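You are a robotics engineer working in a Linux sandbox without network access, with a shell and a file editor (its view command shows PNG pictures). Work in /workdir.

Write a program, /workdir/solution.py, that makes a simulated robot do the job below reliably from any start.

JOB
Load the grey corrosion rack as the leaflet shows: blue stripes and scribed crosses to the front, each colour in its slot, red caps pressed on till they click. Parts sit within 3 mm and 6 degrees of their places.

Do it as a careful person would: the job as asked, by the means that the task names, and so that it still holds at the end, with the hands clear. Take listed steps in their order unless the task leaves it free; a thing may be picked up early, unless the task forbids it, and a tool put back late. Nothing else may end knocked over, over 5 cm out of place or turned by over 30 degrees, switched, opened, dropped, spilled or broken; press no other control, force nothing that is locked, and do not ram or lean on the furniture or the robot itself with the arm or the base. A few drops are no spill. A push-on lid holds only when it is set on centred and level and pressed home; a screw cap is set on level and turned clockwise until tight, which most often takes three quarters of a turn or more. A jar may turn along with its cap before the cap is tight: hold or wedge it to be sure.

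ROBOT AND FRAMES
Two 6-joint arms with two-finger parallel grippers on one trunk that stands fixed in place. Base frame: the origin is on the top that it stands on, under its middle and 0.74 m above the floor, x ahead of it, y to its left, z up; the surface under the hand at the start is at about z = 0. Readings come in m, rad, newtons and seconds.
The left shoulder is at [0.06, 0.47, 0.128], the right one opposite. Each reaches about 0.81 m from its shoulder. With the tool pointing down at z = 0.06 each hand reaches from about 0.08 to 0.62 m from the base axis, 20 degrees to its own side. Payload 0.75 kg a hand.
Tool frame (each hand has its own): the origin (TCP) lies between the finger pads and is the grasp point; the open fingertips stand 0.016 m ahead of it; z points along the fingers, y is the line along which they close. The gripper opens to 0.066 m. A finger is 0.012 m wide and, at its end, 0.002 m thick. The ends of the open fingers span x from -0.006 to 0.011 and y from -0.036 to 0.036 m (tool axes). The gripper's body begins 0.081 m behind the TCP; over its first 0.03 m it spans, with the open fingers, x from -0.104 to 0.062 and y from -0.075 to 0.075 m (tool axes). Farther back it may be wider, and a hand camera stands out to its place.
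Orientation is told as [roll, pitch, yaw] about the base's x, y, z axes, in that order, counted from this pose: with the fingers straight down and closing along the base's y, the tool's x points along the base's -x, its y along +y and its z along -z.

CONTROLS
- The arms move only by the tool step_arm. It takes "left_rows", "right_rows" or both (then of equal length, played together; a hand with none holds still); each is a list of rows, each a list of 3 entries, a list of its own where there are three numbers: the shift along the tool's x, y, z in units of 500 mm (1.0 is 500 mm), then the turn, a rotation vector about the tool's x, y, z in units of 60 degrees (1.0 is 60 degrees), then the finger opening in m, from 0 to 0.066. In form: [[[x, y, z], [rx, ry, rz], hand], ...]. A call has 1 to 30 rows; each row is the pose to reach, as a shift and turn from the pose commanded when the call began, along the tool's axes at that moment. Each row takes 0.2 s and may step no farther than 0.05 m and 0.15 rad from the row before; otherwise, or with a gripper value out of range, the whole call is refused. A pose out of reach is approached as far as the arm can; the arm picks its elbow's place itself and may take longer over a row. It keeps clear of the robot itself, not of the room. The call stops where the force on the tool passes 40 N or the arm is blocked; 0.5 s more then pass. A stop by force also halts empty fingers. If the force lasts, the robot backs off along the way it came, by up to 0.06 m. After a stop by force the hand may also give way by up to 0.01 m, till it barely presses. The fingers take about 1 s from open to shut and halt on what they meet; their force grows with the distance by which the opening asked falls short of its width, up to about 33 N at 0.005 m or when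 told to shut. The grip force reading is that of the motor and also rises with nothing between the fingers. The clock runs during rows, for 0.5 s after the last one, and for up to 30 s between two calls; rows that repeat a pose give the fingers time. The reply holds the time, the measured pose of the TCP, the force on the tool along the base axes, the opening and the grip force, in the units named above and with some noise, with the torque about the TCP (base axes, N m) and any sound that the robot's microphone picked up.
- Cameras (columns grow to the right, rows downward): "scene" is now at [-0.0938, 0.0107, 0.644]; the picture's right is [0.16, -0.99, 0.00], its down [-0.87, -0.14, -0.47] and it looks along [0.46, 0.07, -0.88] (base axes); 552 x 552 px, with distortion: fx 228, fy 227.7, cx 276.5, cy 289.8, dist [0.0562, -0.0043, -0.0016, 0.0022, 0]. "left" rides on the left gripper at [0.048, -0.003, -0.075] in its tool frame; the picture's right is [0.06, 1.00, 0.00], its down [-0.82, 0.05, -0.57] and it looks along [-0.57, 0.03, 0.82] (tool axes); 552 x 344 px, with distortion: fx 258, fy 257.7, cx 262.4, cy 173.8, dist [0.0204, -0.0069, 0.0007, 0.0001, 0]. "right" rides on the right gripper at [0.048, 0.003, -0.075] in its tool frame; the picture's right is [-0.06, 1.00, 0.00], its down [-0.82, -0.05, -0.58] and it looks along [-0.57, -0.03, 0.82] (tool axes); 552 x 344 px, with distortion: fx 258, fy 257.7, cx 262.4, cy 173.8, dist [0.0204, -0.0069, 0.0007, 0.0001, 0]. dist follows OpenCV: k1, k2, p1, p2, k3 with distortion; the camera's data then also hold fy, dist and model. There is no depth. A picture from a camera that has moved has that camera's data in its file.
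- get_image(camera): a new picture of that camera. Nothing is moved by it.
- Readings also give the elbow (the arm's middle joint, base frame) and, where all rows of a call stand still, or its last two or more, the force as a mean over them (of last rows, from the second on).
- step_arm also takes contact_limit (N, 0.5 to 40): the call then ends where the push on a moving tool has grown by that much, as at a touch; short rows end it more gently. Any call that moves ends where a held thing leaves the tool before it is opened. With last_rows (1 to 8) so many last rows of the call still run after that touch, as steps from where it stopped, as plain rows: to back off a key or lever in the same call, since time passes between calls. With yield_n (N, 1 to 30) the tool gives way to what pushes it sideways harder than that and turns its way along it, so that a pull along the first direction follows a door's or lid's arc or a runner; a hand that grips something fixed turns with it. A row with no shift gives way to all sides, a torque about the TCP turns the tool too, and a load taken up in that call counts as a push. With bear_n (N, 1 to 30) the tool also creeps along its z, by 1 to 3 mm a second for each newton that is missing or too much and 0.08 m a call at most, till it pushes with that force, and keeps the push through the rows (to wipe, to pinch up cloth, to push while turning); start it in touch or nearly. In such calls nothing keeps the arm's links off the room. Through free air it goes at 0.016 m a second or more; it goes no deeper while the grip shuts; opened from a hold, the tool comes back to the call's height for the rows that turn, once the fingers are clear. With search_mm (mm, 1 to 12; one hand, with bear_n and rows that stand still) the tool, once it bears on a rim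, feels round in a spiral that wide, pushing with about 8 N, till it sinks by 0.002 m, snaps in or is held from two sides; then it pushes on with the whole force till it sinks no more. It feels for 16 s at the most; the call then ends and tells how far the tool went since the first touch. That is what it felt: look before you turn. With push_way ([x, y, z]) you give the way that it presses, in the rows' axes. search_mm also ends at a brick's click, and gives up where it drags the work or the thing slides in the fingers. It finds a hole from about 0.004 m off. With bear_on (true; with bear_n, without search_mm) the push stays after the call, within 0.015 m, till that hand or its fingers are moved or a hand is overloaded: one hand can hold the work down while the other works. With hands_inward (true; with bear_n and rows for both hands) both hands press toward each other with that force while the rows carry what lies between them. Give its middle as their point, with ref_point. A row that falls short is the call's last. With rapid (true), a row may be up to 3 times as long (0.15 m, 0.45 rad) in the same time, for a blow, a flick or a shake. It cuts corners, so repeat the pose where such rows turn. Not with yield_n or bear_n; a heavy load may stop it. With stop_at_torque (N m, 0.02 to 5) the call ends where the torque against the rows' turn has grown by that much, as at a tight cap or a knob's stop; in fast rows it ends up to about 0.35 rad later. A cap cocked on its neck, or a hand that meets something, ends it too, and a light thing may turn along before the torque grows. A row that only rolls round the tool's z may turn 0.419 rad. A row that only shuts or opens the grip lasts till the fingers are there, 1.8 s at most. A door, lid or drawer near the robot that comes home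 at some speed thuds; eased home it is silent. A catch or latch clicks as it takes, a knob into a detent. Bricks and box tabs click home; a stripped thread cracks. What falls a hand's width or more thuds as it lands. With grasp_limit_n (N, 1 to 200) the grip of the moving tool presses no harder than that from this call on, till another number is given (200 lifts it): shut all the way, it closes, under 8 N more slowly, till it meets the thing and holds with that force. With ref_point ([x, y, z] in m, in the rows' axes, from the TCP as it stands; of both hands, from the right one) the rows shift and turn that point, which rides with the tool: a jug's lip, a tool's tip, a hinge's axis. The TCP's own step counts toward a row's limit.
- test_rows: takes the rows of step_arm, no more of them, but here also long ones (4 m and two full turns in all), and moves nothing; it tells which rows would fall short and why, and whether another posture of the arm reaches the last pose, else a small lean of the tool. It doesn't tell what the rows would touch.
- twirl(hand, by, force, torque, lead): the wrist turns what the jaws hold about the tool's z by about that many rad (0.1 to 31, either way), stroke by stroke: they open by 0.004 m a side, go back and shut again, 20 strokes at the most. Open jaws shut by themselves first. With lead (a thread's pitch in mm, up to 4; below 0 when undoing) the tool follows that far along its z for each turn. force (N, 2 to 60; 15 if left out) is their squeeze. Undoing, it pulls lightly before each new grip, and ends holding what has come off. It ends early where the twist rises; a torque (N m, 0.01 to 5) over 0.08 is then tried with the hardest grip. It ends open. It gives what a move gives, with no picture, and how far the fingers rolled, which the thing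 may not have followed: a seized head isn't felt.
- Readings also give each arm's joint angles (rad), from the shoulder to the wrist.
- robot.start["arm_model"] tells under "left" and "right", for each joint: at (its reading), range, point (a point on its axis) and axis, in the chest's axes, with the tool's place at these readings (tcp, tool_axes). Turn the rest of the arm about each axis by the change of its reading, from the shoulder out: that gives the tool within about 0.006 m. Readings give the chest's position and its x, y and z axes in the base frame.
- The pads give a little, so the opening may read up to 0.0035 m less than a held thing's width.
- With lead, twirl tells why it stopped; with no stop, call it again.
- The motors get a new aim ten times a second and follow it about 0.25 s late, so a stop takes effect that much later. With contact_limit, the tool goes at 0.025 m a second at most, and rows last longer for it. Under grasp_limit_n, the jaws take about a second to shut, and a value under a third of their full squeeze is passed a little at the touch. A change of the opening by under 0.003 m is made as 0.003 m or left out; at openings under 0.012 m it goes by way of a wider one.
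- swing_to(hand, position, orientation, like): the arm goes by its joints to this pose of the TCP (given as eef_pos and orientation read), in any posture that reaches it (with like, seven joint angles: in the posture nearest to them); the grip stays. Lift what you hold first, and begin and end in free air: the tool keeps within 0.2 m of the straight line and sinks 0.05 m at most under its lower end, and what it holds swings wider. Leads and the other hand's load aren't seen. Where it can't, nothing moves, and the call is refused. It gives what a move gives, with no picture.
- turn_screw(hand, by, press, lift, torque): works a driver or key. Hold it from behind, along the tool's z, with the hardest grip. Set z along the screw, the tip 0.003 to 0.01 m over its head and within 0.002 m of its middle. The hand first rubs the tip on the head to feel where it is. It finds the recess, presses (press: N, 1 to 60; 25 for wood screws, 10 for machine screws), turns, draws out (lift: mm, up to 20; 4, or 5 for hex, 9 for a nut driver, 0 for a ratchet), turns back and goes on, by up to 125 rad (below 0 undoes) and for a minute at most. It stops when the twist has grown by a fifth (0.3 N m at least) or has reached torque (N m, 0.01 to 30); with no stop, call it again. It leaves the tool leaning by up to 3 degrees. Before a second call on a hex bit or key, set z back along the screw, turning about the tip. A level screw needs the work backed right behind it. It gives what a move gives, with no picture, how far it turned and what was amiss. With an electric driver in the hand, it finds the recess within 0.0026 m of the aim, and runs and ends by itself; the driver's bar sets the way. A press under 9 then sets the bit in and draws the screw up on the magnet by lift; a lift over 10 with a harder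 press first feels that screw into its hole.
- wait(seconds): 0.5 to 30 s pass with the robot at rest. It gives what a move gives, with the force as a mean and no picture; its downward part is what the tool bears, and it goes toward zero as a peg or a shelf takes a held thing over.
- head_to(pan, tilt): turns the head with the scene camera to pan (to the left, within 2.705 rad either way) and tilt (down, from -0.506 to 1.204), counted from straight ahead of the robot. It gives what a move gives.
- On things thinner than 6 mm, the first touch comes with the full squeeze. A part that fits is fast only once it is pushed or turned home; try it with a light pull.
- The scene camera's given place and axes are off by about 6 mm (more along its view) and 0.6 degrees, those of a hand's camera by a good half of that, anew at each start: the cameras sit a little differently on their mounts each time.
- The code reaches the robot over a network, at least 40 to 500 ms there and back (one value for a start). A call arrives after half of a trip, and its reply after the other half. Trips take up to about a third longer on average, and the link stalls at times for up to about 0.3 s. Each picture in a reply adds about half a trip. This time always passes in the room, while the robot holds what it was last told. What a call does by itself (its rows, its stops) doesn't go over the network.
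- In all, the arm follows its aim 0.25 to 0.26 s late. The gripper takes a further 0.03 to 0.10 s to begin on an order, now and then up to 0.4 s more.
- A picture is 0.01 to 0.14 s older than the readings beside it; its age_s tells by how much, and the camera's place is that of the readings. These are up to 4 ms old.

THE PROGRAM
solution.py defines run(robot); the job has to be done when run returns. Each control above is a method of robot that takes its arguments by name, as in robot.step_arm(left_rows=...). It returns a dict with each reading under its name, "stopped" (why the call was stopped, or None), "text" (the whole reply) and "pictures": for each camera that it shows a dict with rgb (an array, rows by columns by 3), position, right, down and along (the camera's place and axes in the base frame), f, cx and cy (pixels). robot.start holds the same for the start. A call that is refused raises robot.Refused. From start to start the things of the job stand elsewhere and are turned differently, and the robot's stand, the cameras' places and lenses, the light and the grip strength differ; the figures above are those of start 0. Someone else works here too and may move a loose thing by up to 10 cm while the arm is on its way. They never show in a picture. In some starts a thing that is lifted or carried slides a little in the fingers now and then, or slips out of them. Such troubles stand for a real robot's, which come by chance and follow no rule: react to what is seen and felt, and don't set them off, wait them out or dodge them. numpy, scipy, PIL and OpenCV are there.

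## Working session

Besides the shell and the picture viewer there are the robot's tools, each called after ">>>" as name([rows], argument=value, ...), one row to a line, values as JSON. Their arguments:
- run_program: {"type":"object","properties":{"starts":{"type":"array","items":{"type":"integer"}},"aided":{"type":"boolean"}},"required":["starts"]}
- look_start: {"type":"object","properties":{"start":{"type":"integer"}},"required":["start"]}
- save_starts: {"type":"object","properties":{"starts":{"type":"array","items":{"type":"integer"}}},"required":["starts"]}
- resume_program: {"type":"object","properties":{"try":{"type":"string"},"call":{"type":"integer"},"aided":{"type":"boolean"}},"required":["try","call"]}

Start 0 reads:
clock: 0.0
left_eef_pos: [0.2738, 0.316, 0.3461]
left_orientation: [0.005, 0.01, -0.002]
left_ft_force: [-0.6, -0.5, 0.0]
left_wrist_torque: [0.03, -0.01, -0.01]
left_opening: 0.066
left_grip_force: 0.1
left_joint angles: [0.623, -0.236, 0.0, 1.424, 0.003, 1.967, 0.621]
left_elbow: [0.0499, 0.4769, 0.434]
right_eef_pos: [0.3952, -0.4708, 0.2032]
right_orientation: [-0.002, 0.015, 0.002]
right_ft_force: [0.1, -0.8, 0.4]
right_wrist_torque: [0.0, -0.02, -0.01]
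right_opening: 0.066
right_grip_force: 0.0
right_joint angles: [0.0, -0.066, 0.0, 1.731, -0.002, 1.492, -0.003]
right_elbow: [0.0999, -0.4701, 0.4308]
chest position: [0.0, 0.0001, 0.1279]
chest axes: [[1.0, 0.0, 0.0], [0.0, 1.0, 0.0], [0.0, 0.0, 1.0]]
head pan, tilt: [0.161, 1.084]
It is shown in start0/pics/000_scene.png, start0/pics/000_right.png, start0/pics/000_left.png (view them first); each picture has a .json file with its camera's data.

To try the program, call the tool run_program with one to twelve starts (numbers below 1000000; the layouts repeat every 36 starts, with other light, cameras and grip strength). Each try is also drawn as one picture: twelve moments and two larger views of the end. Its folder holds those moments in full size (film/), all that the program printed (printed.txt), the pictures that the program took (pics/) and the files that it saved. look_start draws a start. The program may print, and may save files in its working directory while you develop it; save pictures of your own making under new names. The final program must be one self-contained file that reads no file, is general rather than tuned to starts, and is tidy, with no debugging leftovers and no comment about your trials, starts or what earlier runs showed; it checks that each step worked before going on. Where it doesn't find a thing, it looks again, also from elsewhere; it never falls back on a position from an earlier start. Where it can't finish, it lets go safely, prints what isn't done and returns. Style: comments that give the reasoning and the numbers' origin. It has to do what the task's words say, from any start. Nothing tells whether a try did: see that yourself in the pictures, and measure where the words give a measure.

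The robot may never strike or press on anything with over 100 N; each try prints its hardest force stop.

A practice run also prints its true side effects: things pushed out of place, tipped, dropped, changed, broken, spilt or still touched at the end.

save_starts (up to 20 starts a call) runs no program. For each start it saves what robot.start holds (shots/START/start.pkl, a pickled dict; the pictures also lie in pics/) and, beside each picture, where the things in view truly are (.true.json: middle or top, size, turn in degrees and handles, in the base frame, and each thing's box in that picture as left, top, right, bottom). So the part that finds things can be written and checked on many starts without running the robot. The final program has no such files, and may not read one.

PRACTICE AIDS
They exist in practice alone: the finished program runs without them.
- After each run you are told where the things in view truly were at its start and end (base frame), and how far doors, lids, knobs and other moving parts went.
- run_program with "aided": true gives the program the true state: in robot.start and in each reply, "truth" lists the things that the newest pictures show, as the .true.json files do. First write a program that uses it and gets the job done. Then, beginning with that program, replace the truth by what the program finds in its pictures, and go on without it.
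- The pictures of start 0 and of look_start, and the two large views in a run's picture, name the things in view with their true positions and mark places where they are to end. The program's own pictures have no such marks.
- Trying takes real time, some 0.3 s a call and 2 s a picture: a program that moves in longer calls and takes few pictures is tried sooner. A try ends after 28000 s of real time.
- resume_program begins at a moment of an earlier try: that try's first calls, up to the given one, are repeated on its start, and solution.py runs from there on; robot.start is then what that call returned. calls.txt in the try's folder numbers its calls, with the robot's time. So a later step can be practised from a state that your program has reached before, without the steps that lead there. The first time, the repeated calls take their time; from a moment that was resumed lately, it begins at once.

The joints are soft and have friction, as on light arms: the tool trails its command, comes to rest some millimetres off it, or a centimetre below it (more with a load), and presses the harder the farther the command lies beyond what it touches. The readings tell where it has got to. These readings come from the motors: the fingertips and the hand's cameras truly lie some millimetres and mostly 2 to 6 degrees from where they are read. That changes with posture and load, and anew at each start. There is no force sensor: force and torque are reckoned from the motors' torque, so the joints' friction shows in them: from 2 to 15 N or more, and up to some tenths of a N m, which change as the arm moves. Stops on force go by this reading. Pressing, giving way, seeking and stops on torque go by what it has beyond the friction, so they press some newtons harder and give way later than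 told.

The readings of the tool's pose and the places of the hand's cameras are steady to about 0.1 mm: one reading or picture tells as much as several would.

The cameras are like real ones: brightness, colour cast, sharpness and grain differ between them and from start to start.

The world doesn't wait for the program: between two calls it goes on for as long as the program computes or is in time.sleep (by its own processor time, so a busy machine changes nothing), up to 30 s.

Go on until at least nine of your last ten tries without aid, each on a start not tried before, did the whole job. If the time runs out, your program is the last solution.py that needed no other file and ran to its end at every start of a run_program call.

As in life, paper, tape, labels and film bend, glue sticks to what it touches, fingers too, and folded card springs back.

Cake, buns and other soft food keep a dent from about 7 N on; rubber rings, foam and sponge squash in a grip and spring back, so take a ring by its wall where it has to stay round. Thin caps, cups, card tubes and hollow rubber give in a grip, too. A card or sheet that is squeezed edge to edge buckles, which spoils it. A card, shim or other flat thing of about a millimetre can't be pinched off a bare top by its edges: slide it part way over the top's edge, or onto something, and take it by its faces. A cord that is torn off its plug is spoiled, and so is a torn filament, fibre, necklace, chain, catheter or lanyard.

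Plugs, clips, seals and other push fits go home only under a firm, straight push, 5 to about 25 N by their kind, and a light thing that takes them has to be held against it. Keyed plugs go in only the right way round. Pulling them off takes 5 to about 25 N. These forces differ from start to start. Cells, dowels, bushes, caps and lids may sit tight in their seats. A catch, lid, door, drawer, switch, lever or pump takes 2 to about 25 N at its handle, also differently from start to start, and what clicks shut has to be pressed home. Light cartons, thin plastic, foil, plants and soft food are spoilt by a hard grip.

```bash
cd /workdir; ls -laR . | head -50; for f in start0/pics/*.json; do echo $f; cat $f; echo; done; nproc; free -g; python3 -c "import cv2, scipy, numpy; print(cv2.__version__, scipy.__version__, numpy.__version__)"
```

```text
.:
total 16
drwxr-xr-x  4 agent agent 4096 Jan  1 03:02 .
drwxr-xr-x 22 root  root  4096 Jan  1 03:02 ..
drwxr-xr-x  2 agent agent 4096 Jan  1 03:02 pics
drwxr-xr-x  3 agent agent 4096 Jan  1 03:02 start0

./pics:
total 8
drwxr-xr-x 2 agent agent 4096 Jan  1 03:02 .
drwxr-xr-x 4 agent agent 4096 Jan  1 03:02 ..

./start0:
total 12
drwxr-xr-x 3 agent agent 4096 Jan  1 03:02 .
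drwxr-xr-x 4 agent agent 4096 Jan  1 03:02 ..
drwxr-xr-x 2 agent agent 4096 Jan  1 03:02 pics

./start0/pics:
total 928
drwxr-xr-x 2 agent agent   4096 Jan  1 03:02 .
drwxr-xr-x 3 agent agent   4096 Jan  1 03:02 ..
-rw-r--r-- 1 agent agent    275 Jan  1  1970 000_left.json
-rw-r--r-- 1 agent agent 238113 Jan  1  1970 000_left.png
-rw-r--r-- 1 agent agent    277 Jan  1  1970 000_right.json
-rw-r--r-- 1 agent agent 256468 Jan  1  1970 000_right.png
-rw-r--r-- 1 agent agent    273 Jan  1  1970 000_scene.json
-rw-r--r-- 1 agent agent 428151 Jan  1  1970 000_scene.png
start0/pics/000_left.json
{"position": [0.2269, 0.3142, 0.4209], "right": [-0.0571, 0.9984, 0.0053], "down": [0.8237, 0.044, 0.5653], "along": [0.5641, 0.0367, -0.8249], "f": 258.0, "cx": 262.4, "cy": 173.8, "fy": 257.7, "dist": [0.0204, -0.0069, 0.0007, 0.0001, 0], "model": "radial", "age_s": 0.045}
start0/pics/000_right.json
{"position": [0.3495, -0.4671, 0.2792], "right": [0.059, 0.9982, -0.0036], "down": [0.8265, -0.0468, 0.561], "along": [0.5599, -0.0361, -0.8278], "f": 258.0, "cx": 262.4, "cy": 173.8, "fy": 257.7, "dist": [0.0204, -0.0069, 0.0007, 0.0001, 0], "model": "radial", "age_s": 0.026}
start0/pics/000_scene.json
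{"position": [-0.0938, 0.0107, 0.644], "right": [0.16, -0.9871, 0.0], "down": [-0.872, -0.1413, -0.4686], "along": [0.4626, 0.075, -0.8834], "f": 228.0, "cx": 276.5, "cy": 289.8, "fy": 227.7, "dist": [0.0562, -0.0043, -0.0016, 0.0022, 0], "model": "radial", "age_s": 0.049}
2
               total        used        free      shared  buff/cache   available
Mem:               3           0           3           0           0           3
Swap:              0           0           0
4.12.0 1.16.1 2.3.5
```

View /workdir/start0/pics/000_scene.png

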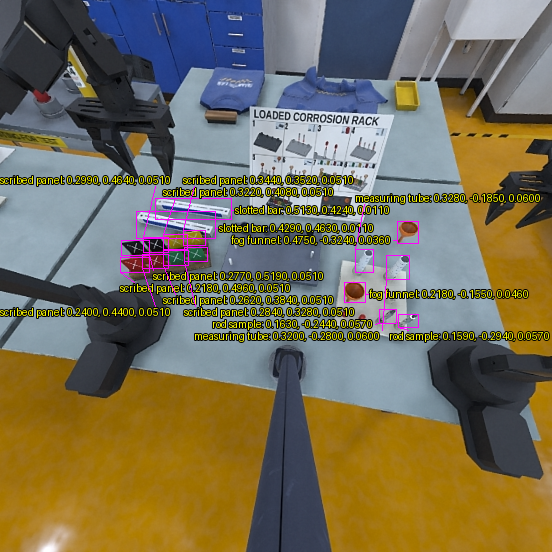

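View /workdir/start0/pics/000_right.png

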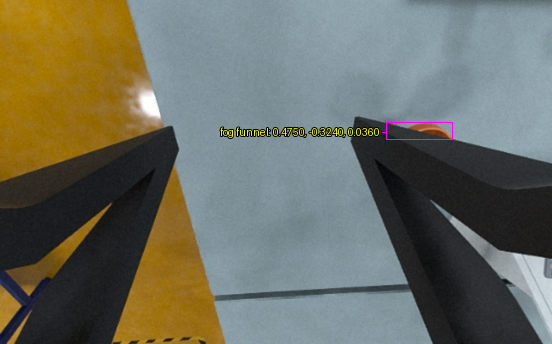

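View /workdir/start0/pics/000_left.png

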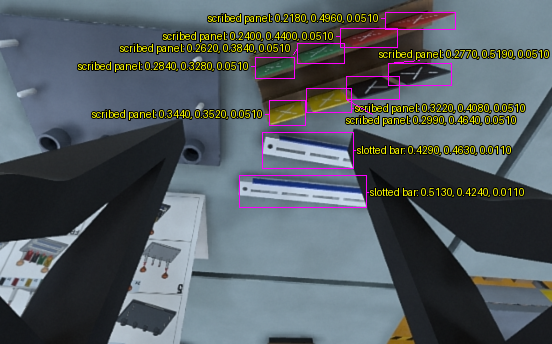

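>>> save_starts(starts=[0,1,2,3,4,5,6,7,8,9,10,11,12,13,14,15,16,17,18,19])

```text
shots/0: start.pkl, pics/000_scene.true.json, pics/000_right.true.json, pics/000_left.true.json
shots/1: start.pkl, pics/000_scene.true.json, pics/000_right.true.json, pics/000_left.true.json
shots/2: start.pkl, pics/000_scene.true.json, pics/000_right.true.json, pics/000_left.true.json
shots/3: start.pkl, pics/000_scene.true.json, pics/000_right.true.json, pics/000_left.true.json
shots/4: start.pkl, pics/000_scene.true.json, pics/000_right.true.json, pics/000_left.true.json
shots/5: start.pkl, pics/000_scene.true.json, pics/000_right.true.json, pics/000_left.true.json
shots/6: start.pkl, pics/000_scene.true.json, pics/000_right.true.json, pics/000_left.true.json
shots/7: start.pkl, pics/000_scene.true.json, pics/000_right.true.json, pics/000_left.true.json
shots/8: start.pkl, pics/000_scene.true.json, pics/000_right.true.json, pics/000_left.true.json
shots/9: start.pkl, pics/000_scene.true.json, pics/000_right.true.json, pics/000_left.true.json
shots/10: start.pkl, pics/000_scene.true.json, pics/000_right.true.json, pics/000_left.true.json
shots/11: start.pkl, pics/000_scene.true.json, pics/000_right.true.json, pics/000_left.true.json
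shots/12: start.pkl, pics/000_scene.true.json, pics/000_right.true.json, pics/000_left.true.json
shots/13: start.pkl, pics/000_scene.true.json, pics/000_right.true.json, pics/000_left.true.json
shots/14: start.pkl, pics/000_scene.true.json, pics/000_right.true.json, pics/000_left.true.json
shots/15: start.pkl, pics/000_scene.true.json, pics/000_right.true.json, pics/000_left.true.json
shots/16: start.pkl, pics/000_scene.true.json, pics/000_right.true.json, pics/000_left.true.json
shots/17: start.pkl, pics/000_scene.true.json, pics/000_right.true.json, pics/000_left.true.json
shots/18: start.pkl, pics/000_scene.true.json, pics/000_right.true.json, pics/000_left.true.json
shots/19: start.pkl, pics/000_scene.true.json, pics/000_right.true.json, pics/000_left.true.json
```

>>> look_start(start=1)

```text
clock: 0.0
left_eef_pos: [0.311, 0.168, 0.2769]
left_orientation: [0.013, 0.01, -0.003]
left_ft_force: [0.6, 0.3, 0.3]
left_wrist_torque: [-0.01, 0.03, 0.01]
left_opening: 0.0659
left_grip_force: 0.0
left_joint angles: [0.878, 0.143, 0.0, 1.225, 0.0, 1.789, 0.873]
left_elbow: [0.125, 0.3921, 0.416]
right_eef_pos: [0.3214, -0.1444, 0.2608]
right_orientation: [-0.012, 0.01, 0.005]
right_ft_force: [0.6, -0.7, 0.2]
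right_wrist_torque: [0.0, -0.06, 0.0]
right_opening: 0.0659
right_grip_force: 0.0
right_joint angles: [0.894, 0.227, 0.0, 1.164, 0.0, 1.768, 0.888]
right_elbow: [0.1391, -0.3722, 0.4071]
chest position: [0.0001, -0.0001, 0.1281]
chest axes: [[1.0, 0.0004, 0.0], [-0.0004, 1.0, 0.0], [0.0, 0.0, 1.0]]
head pan, tilt: [0.054, 0.974]
pictures: runs/002_start1/pics/000_scene.png, runs/002_start1/pics/000_right.png, runs/002_start1/pics/000_left.png
```

```bash
cd /workdir; ls -R shots/0 runs; cat shots/0/pics/000_scene.true.json; echo; python3 -c "
import pickle
d=pickle.load(open('shots/0/start.pkl','rb'))
for k,v in d.items():
    if k=='pictures':
        for c,p in v.items(): print(c,{a:(b if a!='rgb' else b.shape) for a,b in p.items()})
    else: print(k,':',v)
"
```

```text
runs:
002_start1

runs/002_start1:
pics

runs/002_start1/pics:
000_left.json
000_left.png
000_right.json
000_right.png
000_scene.json
000_scene.png

shots/0:
pics
start.pkl

shots/0/pics:
000_left.json
000_left.png
000_left.true.json
000_right.json
000_right.png
000_right.true.json
000_scene.json
000_scene.png
000_scene.true.json
{"time_s": 0.0, "things": [{"name": "slotted bar", "centre": [0.429, 0.463, 0.011], "size": [0.276, 0.032, 0.022], "yaw": -95.0, "tilt": 0, "foot_top_z": [0.0, 0.022], "box": [136, 211, 215, 238]}, {"name": "slotted bar", "centre": [0.513, 0.424, 0.011], "size": [0.276, 0.032, 0.022], "yaw": -92.0, "tilt": 0, "foot_top_z": [0.0, 0.022], "box": [155, 198, 231, 219]}, {"name": "scribed panel", "centre": [0.277, 0.519, 0.051], "size": [0.05, 0.002, 0.075], "yaw": -68.0, "tilt": 0, "foot_top_z": [0.013, 0.088], "box": [121, 240, 149, 255]}, {"name": "scribed panel", "centre": [0.218, 0.496, 0.051], "size": [0.05, 0.002, 0.075], "yaw": -68.0, "tilt": 0, "foot_top_z": [0.013, 0.088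], "box": [120, 257, 149, 272]}, {"name": "scribed panel", "centre": [0.322, 0.408, 0.051], "size": [0.05, 0.002, 0.075], "yaw": -68.0, "tilt": 0, "foot_top_z": [0.013, 0.088], "box": [163, 234, 187, 249]}, {"name": "scribed panel", "centre": [0.262, 0.384, 0.051], "size": [0.05, 0.002, 0.075], "yaw": -68.0, "tilt": 0, "foot_top_z": [0.013, 0.088], "box": [163, 250, 188, 265]}, {"name": "scribed panel", "centre": [0.344, 0.352, 0.051], "size": [0.05, 0.002, 0.075], "yaw": -68.0, "tilt": 0, "foot_top_z": [0.013, 0.088], "box": [183, 230, 205, 245]}, {"name": "scribed panel", "centre": [0.284, 0.328, 0.051], "size": [0.05, 0.002, 0.075], "yaw": -68.0, "tilt": 0, "foot_top_z": [0.013, 0.088], "box": [184, 247, 207, 261]}, {"name": "scribed panel", "centre": [0.299, 0.464, 0.051], "size": [0.05, 0.002, 0.075], "yaw": -68.0, "tilt": 0, "foot_top_z": [0.013, 0.088], "box": [143, 237, 168, 252]}, {"name": "scribed panel", "centre": [0.24, 0.44, 0.051], "size": [0.05, 0.002, 0.075], "yaw": -68.0, "tilt": 0, "foot_top_z": [0.013, 0.088], "box": [142, 254, 168, 268]}, {"name": "rod sample", "centre": [0.163, -0.244, 0.057], "size": [0.012, 0.012, 0.094], "yaw": -95.0, "tilt": 0, "foot_top_z": [0.01, 0.104], "box": [379, 309, 396, 323]}, {"name": "measuring tube", "centre": [0.328, -0.185, 0.06], "size": [0.024, 0.024, 0.1], "yaw": -95.0, "tilt": 0, "foot_top_z": [0.01, 0.11], "box": [355, 249, 373, 272]}, {"name": "fog funnel", "centre": [0.218, -0.155, 0.046], "size": [0.054, 0.054, 0.072], "yaw": 176.0, "tilt": 0, "foot_top_z": [0.01, 0.082], "box": [344, 282, 365, 302]}, {"name": "rod sample", "centre": [0.159, -0.294, 0.057], "size": [0.012, 0.012, 0.094], "yaw": -95.0, "tilt": 0, "foot_top_z": [0.01, 0.104], "box": [398, 314, 418, 327]}, {"name": "measuring tube", "centre": [0.32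, -0.28, 0.06], "size": [0.024, 0.024, 0.1], "yaw": -95.0, "tilt": 0, "foot_top_z": [0.01, 0.11], "box": [386, 255, 409, 279]}, {"name": "fog funnel", "centre": [0.475, -0.324, 0.036], "size": [0.054, 0.054, 0.072], "yaw": -47.0, "tilt": 0, "foot_top_z": [0.0, 0.072], "box": [397, 221, 418, 243]}]}
stopped : None
text : clock: 0.0
left_eef_pos: [0.2738, 0.316, 0.3461]
left_orientation: [0.005, 0.01, -0.002]
left_ft_force: [-0.6, -0.5, 0.0]
left_wrist_torque: [0.03, -0.01, -0.01]
left_opening: 0.066
left_grip_force: 0.1
left_joint angles: [0.623, -0.236, 0.0, 1.424, 0.003, 1.967, 0.621]
left_elbow: [0.0499, 0.4769, 0.434]
right_eef_pos: [0.3952, -0.4708, 0.2032]
right_orientation: [-0.002, 0.015, 0.002]
right_ft_force: [0.1, -0.8, 0.4]
right_wrist_torque: [0.0, -0.02, -0.01]
right_opening: 0.066
right_grip_force: 0.0
right_joint angles: [0.0, -0.066, 0.0, 1.731, -0.002, 1.492, -0.003]
right_elbow: [0.0999, -0.4701, 0.4308]
chest position: [0.0, 0.0001, 0.1279]
chest axes: [[1.0, 0.0, 0.0], [0.0, 1.0, 0.0], [0.0, 0.0, 1.0]]
head pan, tilt: [0.161, 1.084]
clock : 0.0
left_eef_pos : [0.2738, 0.316, 0.3461]
left_orientation : [0.005, 0.01, -0.002]
left_ft_force : [-0.6, -0.5, 0.0]
left_wrist_torque : [0.03, -0.01, -0.01]
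left_opening : 0.066
left_grip_force : 0.1
left_joint angles : [0.623, -0.236, 0.0, 1.424, 0.003, 1.967, 0.621]
left_elbow : [0.0499, 0.4769, 0.434]
right_eef_pos : [0.3952, -0.4708, 0.2032]
right_orientation : [-0.002, 0.015, 0.002]
right_ft_force : [0.1, -0.8, 0.4]
right_wrist_torque : [0.0, -0.02, -0.01]
right_opening : 0.066
right_grip_force : 0.0
right_joint angles : [0.0, -0.066, 0.0, 1.731, -0.002, 1.492, -0.003]
right_elbow : [0.0999, -0.4701, 0.4308]
chest position : [0.0, 0.0001, 0.1279]
chest axes : [[1.0, 0.0, 0.0], [0.0, 1.0, 0.0], [0.0, 0.0, 1.0]]
head pan, tilt : [0.161, 1.084]
scene {'position': array([-0.0938,  0.0107,  0.644 ]), 'right': array([ 0.16  , -0.9871,  0.    ]), 'down': array([-0.872 , -0.1413, -0.4686]), 'along': array([ 0.4626,  0.075 , -0.8834]), 'f': 228.0, 'cx': 276.5, 'cy': 289.8, 'fy': 227.7, 'dist': array([ 0.0562, -0.0043, -0.0016,  0.0022,  0.    ]), 'model': 'radial', 'age_s': 0.049, 'rgb': (552, 552, 3)}
right {'position': array([ 0.3495, -0.4671,  0.2792]), 'right': array([ 0.059 ,  0.9982, -0.0036]), 'down': array([ 0.8265, -0.0468,  0.561 ]), 'along': array([ 0.5599, -0.0361, -0.8278]), 'f': 258.0, 'cx': 262.4, 'cy': 173.8, 'fy': 257.7, 'dist': array([ 0.0204, -0.0069,  0.0007,  0.0001,  0.    ]), 'model': 'radial', 'age_s': 0.026, 'rgb': (344, 552, 3)}
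left {'position': array([0.2269, 0.3142, 0.4209]), 'right': array([-0.0571,  0.9984,  0.0053]), 'down': array([0.8237, 0.044 , 0.5653]), 'along': array([ 0.5641,  0.0367, -0.8249]), 'f': 258.0, 'cx': 262.4, 'cy': 173.8, 'fy': 257.7, 'dist': array([ 0.0204, -0.0069,  0.0007,  0.0001,  0.    ]), 'model': 'radial', 'age_s': 0.045, 'rgb': (344, 552, 3)}
arm_model : {'left': {'at': [0.62256, -0.23632, 0.0, 1.42349, 0.00297, 1.96681, 0.62169], 'range': [[-3.05433, 3.05433], [-1.81514, 1.22173], [0.0, 0.0], [0.03491, 3.10669], [-3.05433, 3.05433], [-1.8326, 2.19911], [-3.05433, 3.05433]], 'point': [[0.06, 0.47, -0.048], [0.06, 0.47, 0.0], [0.06, 0.47, 0.0], [0.05, 0.4772, 0.3056], [0.2006, 0.369, 0.3805], [0.276, 0.315, 0.4179], [0.2747, 0.3155, 0.3132]], 'axis': [[0.0, 0.0, -1.0], [0.5832, 0.8123, 0.0], [0.0, 0.0, 0.0], [0.5832, 0.8123, 0.0], [-0.7533, 0.5408, -0.3744], [0.5841, 0.8117, -0.0028], [0.0116, -0.0049, 0.9999]], 'slides': [False, False, False, False, False, False, False], 'tcp': [0.2737, 0.316, 0.2182], 'tool_axes': [[-0.9999, 0.0013, 0.0108], [0.0013, 1.0, 0.0049], [-0.0108, 0.0049, -0.9999]]}, 'right': {'at': [-0.00087, -0.0658, 0.0, 1.73119, -0.00244, 1.49226, -0.00332], 'range': [[-3.05433, 3.05433], [-1.81514, 1.22173], [0.0, 0.0], [0.03491, 3.10669], [-3.05433, 3.05433], [-1.8326, 2.19911], [-3.05433, 3.05433]], 'point': [[0.06, -0.47, -0.048], [0.06, -0.47, 0.0], [0.06, -0.47, 0.0], [0.0997, -0.47, 0.3033], [0.2988, -0.4702, 0.2844], [0.3984, -0.4703, 0.275], [0.3967, -0.4705, 0.1702]], 'axis': [[0.0, 0.0, 1.0], [0.0009, 1.0, 0.0], [0.0, 0.0, 0.0], [0.0009, 1.0, 0.0], [0.9955, -0.0009, -0.0945], [0.0006, 1.0, -0.0024], [-0.016, -0.0024, -0.9999]], 'slides': [False, False, False, False, False, False, False], 'tcp': [0.3952, -0.4708, 0.0752], 'tool_axes': [[-0.9999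, -0.0018, 0.0153], [-0.0019, 1.0, -0.0024], [-0.0153, -0.0024, -0.9999]]}}
```

View /workdir/runs/002_start1/pics/000_scene.png

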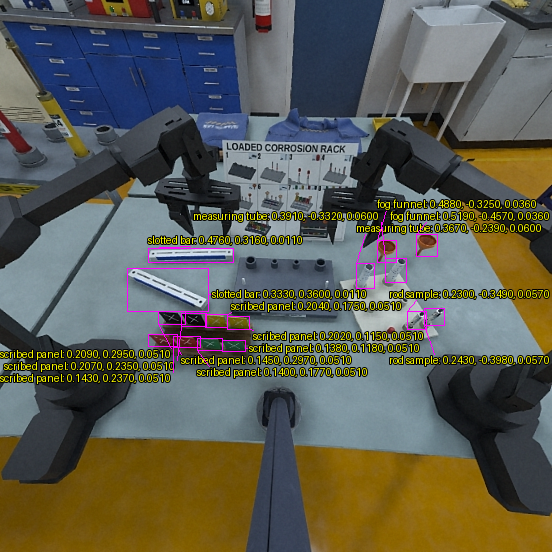

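```bash
cd /workdir; mkdir -p v; cat > crop.py <<'E'
import sys, cv2
def crop(src,x0,y0,x1,y1,s,out):
    im=cv2.imread(src)[y0:y1,x0:x1]
    cv2.imwrite(out,cv2.resize(im,None,fx=s,fy=s,interpolation=cv2.INTER_CUBIC))
if __name__=='__main__':
    a=sys.argv; crop(a[1],*map(int,a[2:6]),float(a[6]),a[7])
E
python3 crop.py shots/0/pics/000_scene.png 100 90 450 360 4 v/a.png
python3 - <<'E'
import cv2,numpy as np
ims=[cv2.imread(f'shots/{i}/pics/000_scene.png')[80:400,40:520] for i in range(20)]
for k in range(2):
    rows=[np.hstack(ims[k*9+r*3:k*9+r*3+3]) for r in range(3)]
    cv2.imwrite(f'v/m{k}.png',np.vstack(rows))
E
```

```text
(no output)
```

View /workdir/v/a.png

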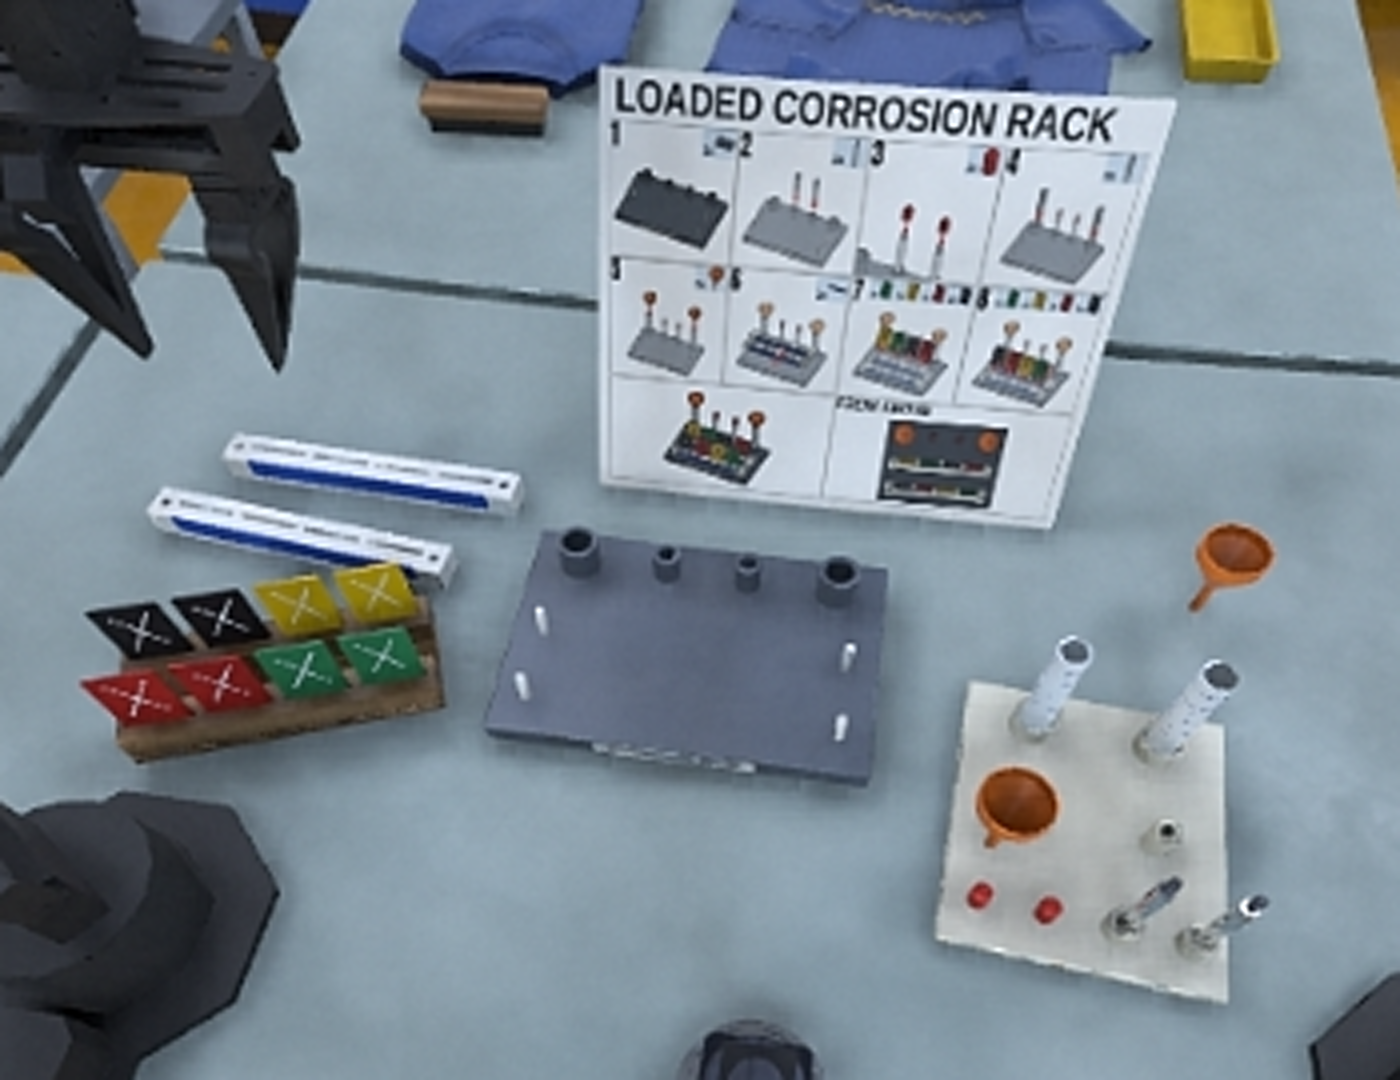

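View /workdir/v/m0.png

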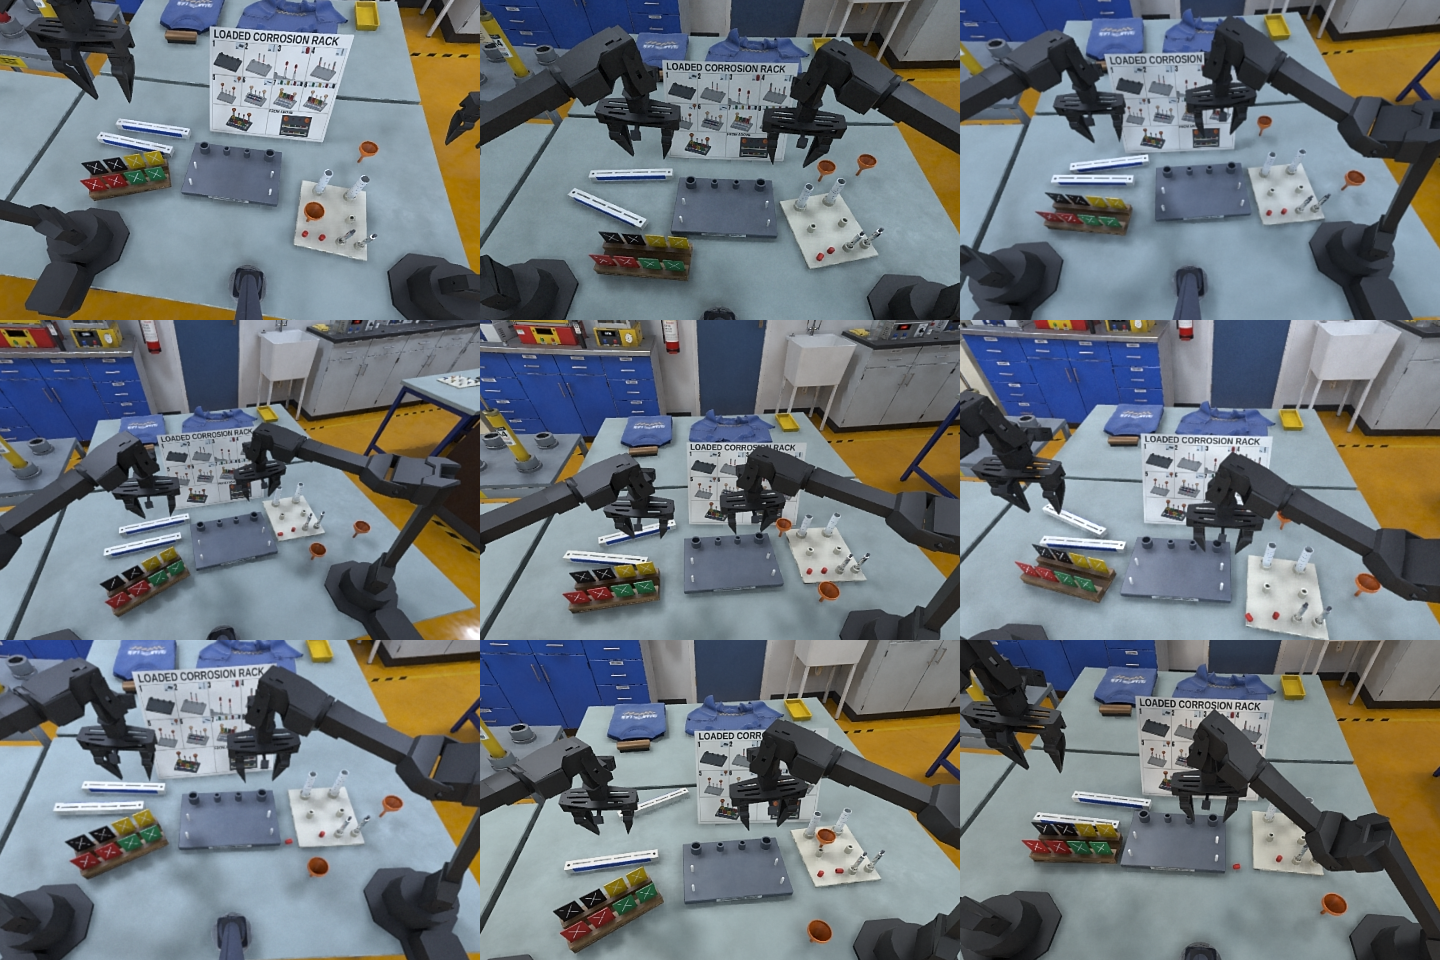

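View /workdir/v/m1.png

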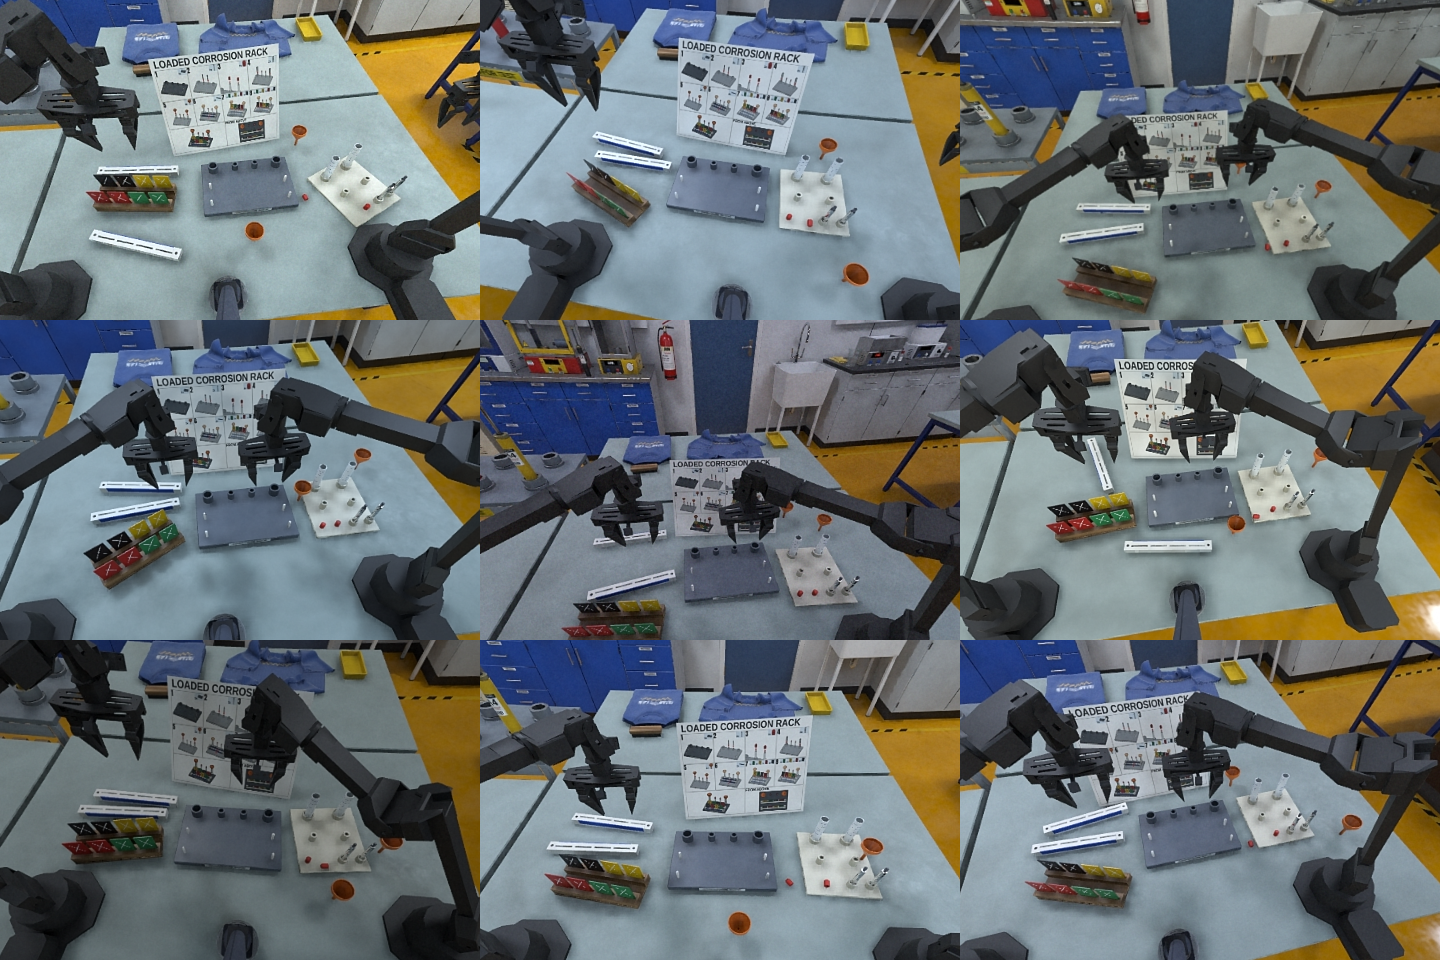

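>>> save_starts(starts=[20,21,22,23,24,25,26,27,28,29,30,31,32,33,34,35,36,37,72,73])

```text
shots/20: start.pkl, pics/000_scene.true.json, pics/000_right.true.json, pics/000_left.true.json
shots/21: start.pkl, pics/000_scene.true.json, pics/000_right.true.json, pics/000_left.true.json
shots/22: start.pkl, pics/000_scene.true.json, pics/000_right.true.json, pics/000_left.true.json
shots/23: start.pkl, pics/000_scene.true.json, pics/000_right.true.json, pics/000_left.true.json
shots/24: start.pkl, pics/000_scene.true.json, pics/000_right.true.json, pics/000_left.true.json
shots/25: start.pkl, pics/000_scene.true.json, pics/000_right.true.json, pics/000_left.true.json
shots/26: start.pkl, pics/000_scene.true.json, pics/000_right.true.json, pics/000_left.true.json
shots/27: start.pkl, pics/000_scene.true.json, pics/000_right.true.json, pics/000_left.true.json
shots/28: start.pkl, pics/000_scene.true.json, pics/000_right.true.json, pics/000_left.true.json
shots/29: start.pkl, pics/000_scene.true.json, pics/000_right.true.json, pics/000_left.true.json
shots/30: start.pkl, pics/000_scene.true.json, pics/000_right.true.json, pics/000_left.true.json
shots/31: start.pkl, pics/000_scene.true.json, pics/000_right.true.json, pics/000_left.true.json
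shots/32: start.pkl, pics/000_scene.true.json, pics/000_right.true.json, pics/000_left.true.json
shots/33: start.pkl, pics/000_scene.true.json, pics/000_right.true.json, pics/000_left.true.json
shots/34: start.pkl, pics/000_scene.true.json, pics/000_right.true.json, pics/000_left.true.json
shots/35: start.pkl, pics/000_scene.true.json, pics/000_right.true.json, pics/000_left.true.json
shots/36: start.pkl, pics/000_scene.true.json, pics/000_right.true.json, pics/000_left.true.json
shots/37: start.pkl, pics/000_scene.true.json, pics/000_right.true.json, pics/000_left.true.json
shots/72: start.pkl, pics/000_scene.true.json, pics/000_right.true.json, pics/000_left.true.json
shots/73: start.pkl, pics/000_scene.true.json, pics/000_right.true.json, pics/000_left.true.json
```

```bash
cd /workdir; python3 - <<'E'
import json,pickle,collections
names=collections.Counter()
for s in range(20):
    seen={}
    for c in ('scene','left','right'):
        for t in json.load(open(f'shots/{s}/pics/000_{c}.true.json'))['things']:
            seen[(t['name'],tuple(t['centre']))]=t
    for k in seen: names[k[0]]+=1
    print(s,[(t['name'][:5],t['centre'],t['yaw'],t['tilt']) for t in seen.values() if t['name'] in('slotted bar','fog funnel') or t['name'] not in ('scribed panel','rod sample','measuring tube')])
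print(names)
E
```

```text
0 [('slott', [0.429, 0.463, 0.011], -95.0, 0), ('slott', [0.513, 0.424, 0.011], -92.0, 0), ('fog f', [0.218, -0.155, 0.046], 176.0, 0), ('fog f', [0.475, -0.324, 0.036], -47.0, 0)]
1 [('slott', [0.333, 0.36, 0.011], -113.0, 0), ('slott', [0.476, 0.316, 0.011], -85.0, 0), ('fog f', [0.519, -0.457, 0.036], -146.0, 0), ('fog f', [0.488, -0.325, 0.036], 0.0, 0)]
2 [('slott', [0.379, 0.317, 0.011], -94.0, 0), ('slott', [0.45, 0.267, 0.011], -85.0, 0), ('fog f', [0.563, -0.315, 0.036], 74.0, 0), ('fog f', [0.283, -0.539, 0.036], 76.0, 0)]
3 [('slott', [0.411, 0.228, 0.011], -87.0, 0), ('slott', [0.507, 0.187, 0.011], -87.0, 0), ('fog f', [0.204, -0.376, 0.036], -63.0, 0), ('fog f', [0.259, -0.582, 0.036], -12.0, 0)]
4 [('slott', [0.403, 0.31, 0.011], -101.0, 0), ('slott', [0.516, 0.22, 0.011], -75.0, 0), ('fog f', [0.201, -0.359, 0.036], -46.0, 0), ('fog f', [0.462, -0.309, 0.036], 90.0, 0)]
5 [('slott', [0.428, 0.42, 0.011], -91.0, 0), ('slott', [0.535, 0.496, 0.011], 66.0, 0), ('fog f', [0.311, -0.405, 0.036], 118.0, 0), ('fog f', [0.554, -0.24, 0.036], -39.0, 0)]
6 [('slott', [0.423, 0.413, 0.011], 90.0, 0), ('slott', [0.506, 0.349, 0.011], -94.0, 0), ('fog f', [0.348, -0.498, 0.036], 52.0, 0), ('fog f', [0.152, -0.235, 0.036], -15.0, 0)]
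7 [('slott', [0.424, 0.267, 0.011], -85.0, 0), ('slott', [0.687, 0.153, 0.011], 116.0, 0), ('fog f', [0.124, -0.271, 0.036], 104.0, 0), ('fog f', [0.407, -0.391, 0.046], -54.0, 0)]
8 [('slott', [0.41, 0.428, 0.011], -93.0, 0), ('slott', [0.517, 0.342, 0.011], -94.0, 0), ('fog f', [0.157, -0.316, 0.036], -169.0, 0), ('fog f', [0.371, -0.343, 0.046], 0.0, 0), ('maski', [0.28, -0.094, 0.008], 106.0, 90)]
9 [('slott', [0.183, 0.256, 0.011], 70.0, 0), ('slott', [0.467, 0.271, 0.011], 85.0, 0), ('fog f', [0.159, -0.093, 0.036], -74.0, 0), ('fog f', [0.537, -0.323, 0.036], 82.0, 0)]
10 [('slott', [0.416, 0.419, 0.011], -91.0, 0), ('slott', [0.488, 0.468, 0.011], -98.0, 0), ('fog f', [0.125, -0.283, 0.036], 87.0, 0), ('fog f', [0.554, -0.236, 0.036], 58.0, 0)]
11 [('slott', [0.372, 0.256, 0.011], -88.0, 0), ('slott', [0.485, 0.232, 0.011], -98.0, 0), ('fog f', [0.448, -0.568, 0.036], -96.0, 0), ('fog f', [0.633, -0.297, 0.036], 114.0, 0)]
12 [('slott', [0.424, 0.242, 0.011], -84.0, 0), ('slott', [0.525, 0.234, 0.011], -98.0, 0), ('fog f', [0.52, -0.549, 0.036], 91.0, 0), ('fog f', [0.403, -0.301, 0.036], 179.0, 0)]
13 [('slott', [0.335, 0.218, 0.011], -79.0, 0), ('slott', [0.553, 0.259, 0.011], 94.0, 0), ('fog f', [0.618, -0.4, 0.036], 89.0, 0), ('fog f', [0.52, -0.519, 0.036], -46.0, 0)]
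14 [('slott', [0.175, 0.04, 0.011], 82.0, 0), ('slott', [0.556, 0.273, 0.011], -164.0, 0), ('fog f', [0.197, -0.177, 0.036], -26.0, 0), ('fog f', [0.433, -0.543, 0.036], 58.0, 0)]
15 [('slott', [0.373, 0.397, 0.011], -88.0, 0), ('slott', [0.436, 0.373, 0.011], -91.0, 0), ('fog f', [0.296, -0.4, 0.036], -64.0, 0), ('fog f', [0.14, -0.251, 0.036], 8.0, 0)]
16 [('slott', [0.393, 0.401, 0.011], 89.0, 0), ('slott', [0.505, 0.372, 0.011], -98.0, 0), ('fog f', [0.369, -0.425, 0.046], 64.0, 0), ('fog f', [0.138, -0.046, 0.036], -2.0, 0)]
17 [('slott', [0.397, 0.246, 0.011], -92.0, 0), ('slott', [0.495, 0.221, 0.011], -80.0, 0), ('fog f', [0.547, -0.318, 0.036], 55.0, 0), ('fog f', [0.235, -0.604, 0.036], 90.0, 0)]
18 [('slott', [0.442, 0.305, 0.011], -90.0, 0), ('slott', [0.572, 0.341, 0.011], -75.0, 0), ('fog f', [0.209, -0.267, 0.036], 84.0, 0), ('fog f', [0.577, -0.46, 0.036], -139.0, 0)]
19 [('slott', [0.398, 0.341, 0.011], 89.0, 0), ('slott', [0.57, 0.26, 0.011], -93.0, 0), ('fog f', [0.189, -0.048, 0.036], -133.0, 0), ('fog f', [0.218, -0.502, 0.036], 92.0, 0)]
Counter({'scribed panel': 160, 'slotted bar': 40, 'measuring tube': 40, 'fog funnel': 40, 'rod sample': 39, 'masking cap': 1})
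```

```bash
cd /workdir; python3 - <<'E'
import cv2,numpy as np,json
ids=list(range(18,38))+[72,73]
ims=[cv2.imread(f'shots/{i}/pics/000_scene.png')[100:440,40:520] for i in ids]
for k in range(2):
    rows=[np.hstack(ims[k*9+r*3:k*9+r*3+3]) for r in range(3)]
    cv2.imwrite(f'v/m{k}.png',np.vstack(rows))
for s in ids:
    seen={}
    for c in ('scene','left','right'):
        for t in json.load(open(f'shots/{s}/pics/000_{c}.true.json'))['things']:
            seen[(t['name'],tuple(t['centre']))]=t
    print(s,[(t['name'][:5],t['centre'],t['yaw'],t['tilt']) for t in seen.values() if t['name'] not in ('scribed panel','rod sample','measuring tube')])
for c in ('scene','left','right'):
    for t in json.load(open(f'shots/8/pics/000_{c}.true.json'))['things']:
        if 'mask' in t['name']: print(c,t)
E
python3 crop.py shots/8/pics/000_right.png 0 0 552 344 2.5 v/a.png
```

```text
18 [('slott', [0.442, 0.305, 0.011], -90.0, 0), ('slott', [0.572, 0.341, 0.011], -75.0, 0), ('fog f', [0.209, -0.267, 0.036], 84.0, 0), ('fog f', [0.577, -0.46, 0.036], -139.0, 0)]
19 [('slott', [0.398, 0.341, 0.011], 89.0, 0), ('slott', [0.57, 0.26, 0.011], -93.0, 0), ('fog f', [0.189, -0.048, 0.036], -133.0, 0), ('fog f', [0.218, -0.502, 0.036], 92.0, 0)]
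20 [('slott', [0.39, 0.216, 0.011], -79.0, 0), ('slott', [0.538, 0.255, 0.011], -87.0, 0), ('fog f', [0.368, -0.547, 0.036], -164.0, 0), ('fog f', [0.163, -0.318, 0.036], 110.0, 0)]
21 [('slott', [0.421, 0.258, 0.011], -107.0, 0), ('slott', [0.637, 0.264, 0.011], -56.0, 0), ('fog f', [0.187, -0.196, 0.036], -97.0, 0), ('fog f', [0.143, -0.332, 0.036], -16.0, 0)]
22 [('slott', [0.423, 0.245, 0.011], -88.0, 0), ('slott', [0.496, 0.242, 0.011], -85.0, 0), ('fog f', [0.624, -0.36, 0.036], -109.0, 0), ('fog f', [0.411, -0.553, 0.036], -29.0, 0)]
23 [('slott', [0.331, 0.357, 0.011], 90.0, 0), ('slott', [0.47, 0.264, 0.011], 90.0, 0), ('fog f', [0.347, -0.307, 0.046], -2.0, 0), ('fog f', [0.036, -0.242, 0.036], -61.0, 0)]
24 [('slott', [0.385, 0.342, 0.011], -90.0, 0), ('slott', [0.536, 0.347, 0.011], -81.0, 0), ('fog f', [0.117, -0.142, 0.036], -44.0, 0), ('fog f', [0.108, -0.31, 0.036], 147.0, 0)]
25 [('slott', [0.431, 0.272, 0.011], -90.0, 0), ('slott', [0.593, 0.252, 0.011], 68.0, 0), ('fog f', [0.181, -0.051, 0.036], -64.0, 0), ('fog f', [0.153, -0.298, 0.036], -25.0, 0), ('maski', [0.298, -0.315, 0.01], 112.0, 0)]
26 [('slott', [0.43, 0.268, 0.011], -91.0, 0), ('slott', [0.481, 0.237, 0.011], -90.0, 0), ('fog f', [0.181, -0.175, 0.036], -1.0, 0), ('fog f', [0.462, -0.352, 0.046], -12.0, 0)]
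27 [('slott', [0.378, 0.294, 0.011], -84.0, 0), ('slott', [0.484, 0.274, 0.011], -91.0, 0), ('fog f', [0.089, -0.211, 0.036], -61.0, 0), ('maski', [0.342, -0.242, 0.017], -164.0, 90)]
28 [('slott', [0.425, 0.325, 0.011], -90.0, 0), ('slott', [0.608, 0.38, 0.011], 27.0, 0), ('fog f', [0.186, -0.187, 0.036], -97.0, 0), ('fog f', [0.254, -0.498, 0.036], -155.0, 0)]
29 [('slott', [0.395, 0.265, 0.011], -103.0, 0), ('slott', [0.605, 0.169, 0.011], 144.0, 0), ('fog f', [0.054, -0.269, 0.036], 132.0, 0), ('fog f', [0.386, -0.492, 0.046], -172.0, 0)]
30 [('slott', [0.418, 0.405, 0.011], -93.0, 0), ('slott', [0.495, 0.458, 0.011], 93.0, 0), ('fog f', [0.17, 0.066, 0.036], -80.0, 0), ('fog f', [0.498, -0.167, 0.036], -131.0, 0)]
31 [('slott', [0.432, 0.416, 0.011], 174.0, 0), ('slott', [0.539, 0.249, 0.011], 165.0, 0), ('fog f', [0.096, -0.253, 0.036], 132.0, 0), ('fog f', [0.459, -0.319, 0.016], -44.0, 70)]
32 [('slott', [0.381, 0.378, 0.011], -86.0, 0), ('slott', [0.55, 0.327, 0.011], -91.0, 0), ('fog f', [0.301, -0.394, 0.036], -175.0, 0), ('fog f', [0.09, -0.265, 0.036], 103.0, 0)]
33 [('slott', [0.45, 0.332, 0.011], -81.0, 0), ('slott', [0.654, 0.348, 0.011], -124.0, 0), ('fog f', [0.218, -0.395, 0.036], 61.0, 0), ('fog f', [0.4, -0.469, 0.036], -38.0, 0)]
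34 [('slott', [0.405, 0.279, 0.011], -89.0, 0), ('slott', [0.522, 0.259, 0.011], -102.0, 0), ('fog f', [0.539, -0.385, 0.036], 76.0, 0), ('fog f', [0.298, -0.521, 0.036], -29.0, 0)]
35 [('slott', [0.456, 0.222, 0.011], -98.0, 0), ('slott', [0.658, 0.206, 0.011], 65.0, 0), ('fog f', [0.189, -0.116, 0.036], -85.0, 0), ('fog f', [0.353, -0.624, 0.036], 121.0, 0)]
36 [('slott', [0.429, 0.463, 0.011], -95.0, 0), ('slott', [0.513, 0.424, 0.011], -92.0, 0), ('fog f', [0.218, -0.155, 0.046], 176.0, 0), ('fog f', [0.475, -0.324, 0.036], -47.0, 0)]
37 [('slott', [0.333, 0.36, 0.011], -113.0, 0), ('slott', [0.476, 0.316, 0.011], -85.0, 0), ('fog f', [0.518, -0.457, 0.036], -146.0, 0), ('fog f', [0.488, -0.325, 0.036], 0.0, 0)]
72 [('slott', [0.429, 0.463, 0.011], -95.0, 0), ('slott', [0.513, 0.424, 0.011], -92.0, 0), ('fog f', [0.218, -0.155, 0.046], 176.0, 0), ('fog f', [0.475, -0.324, 0.036], -47.0, 0)]
73 [('slott', [0.333, 0.36, 0.011], -113.0, 0), ('slott', [0.476, 0.316, 0.011], -85.0, 0), ('fog f', [0.518, -0.457, 0.036], -146.0, 0), ('fog f', [0.488, -0.325, 0.036], 0.0, 0)]
scene {'name': 'masking cap', 'centre': [0.28, -0.094, 0.008], 'size': [0.015, 0.015, 0.02], 'yaw': 106.0, 'tilt': 90, 'foot_top_z': [0.0, 0.015], 'box': [313, 303, 320, 309]}
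left {'name': 'masking cap', 'centre': [0.28, -0.094, 0.008], 'size': [0.015, 0.015, 0.02], 'yaw': 106.0, 'tilt': 90, 'foot_top_z': [0.0, 0.015]}
right {'name': 'masking cap', 'centre': [0.28, -0.094, 0.008], 'size': [0.015, 0.015, 0.02], 'yaw': 106.0, 'tilt': 90, 'foot_top_z': [0.0, 0.015], 'box': [160, 33, 185, 56]}
```

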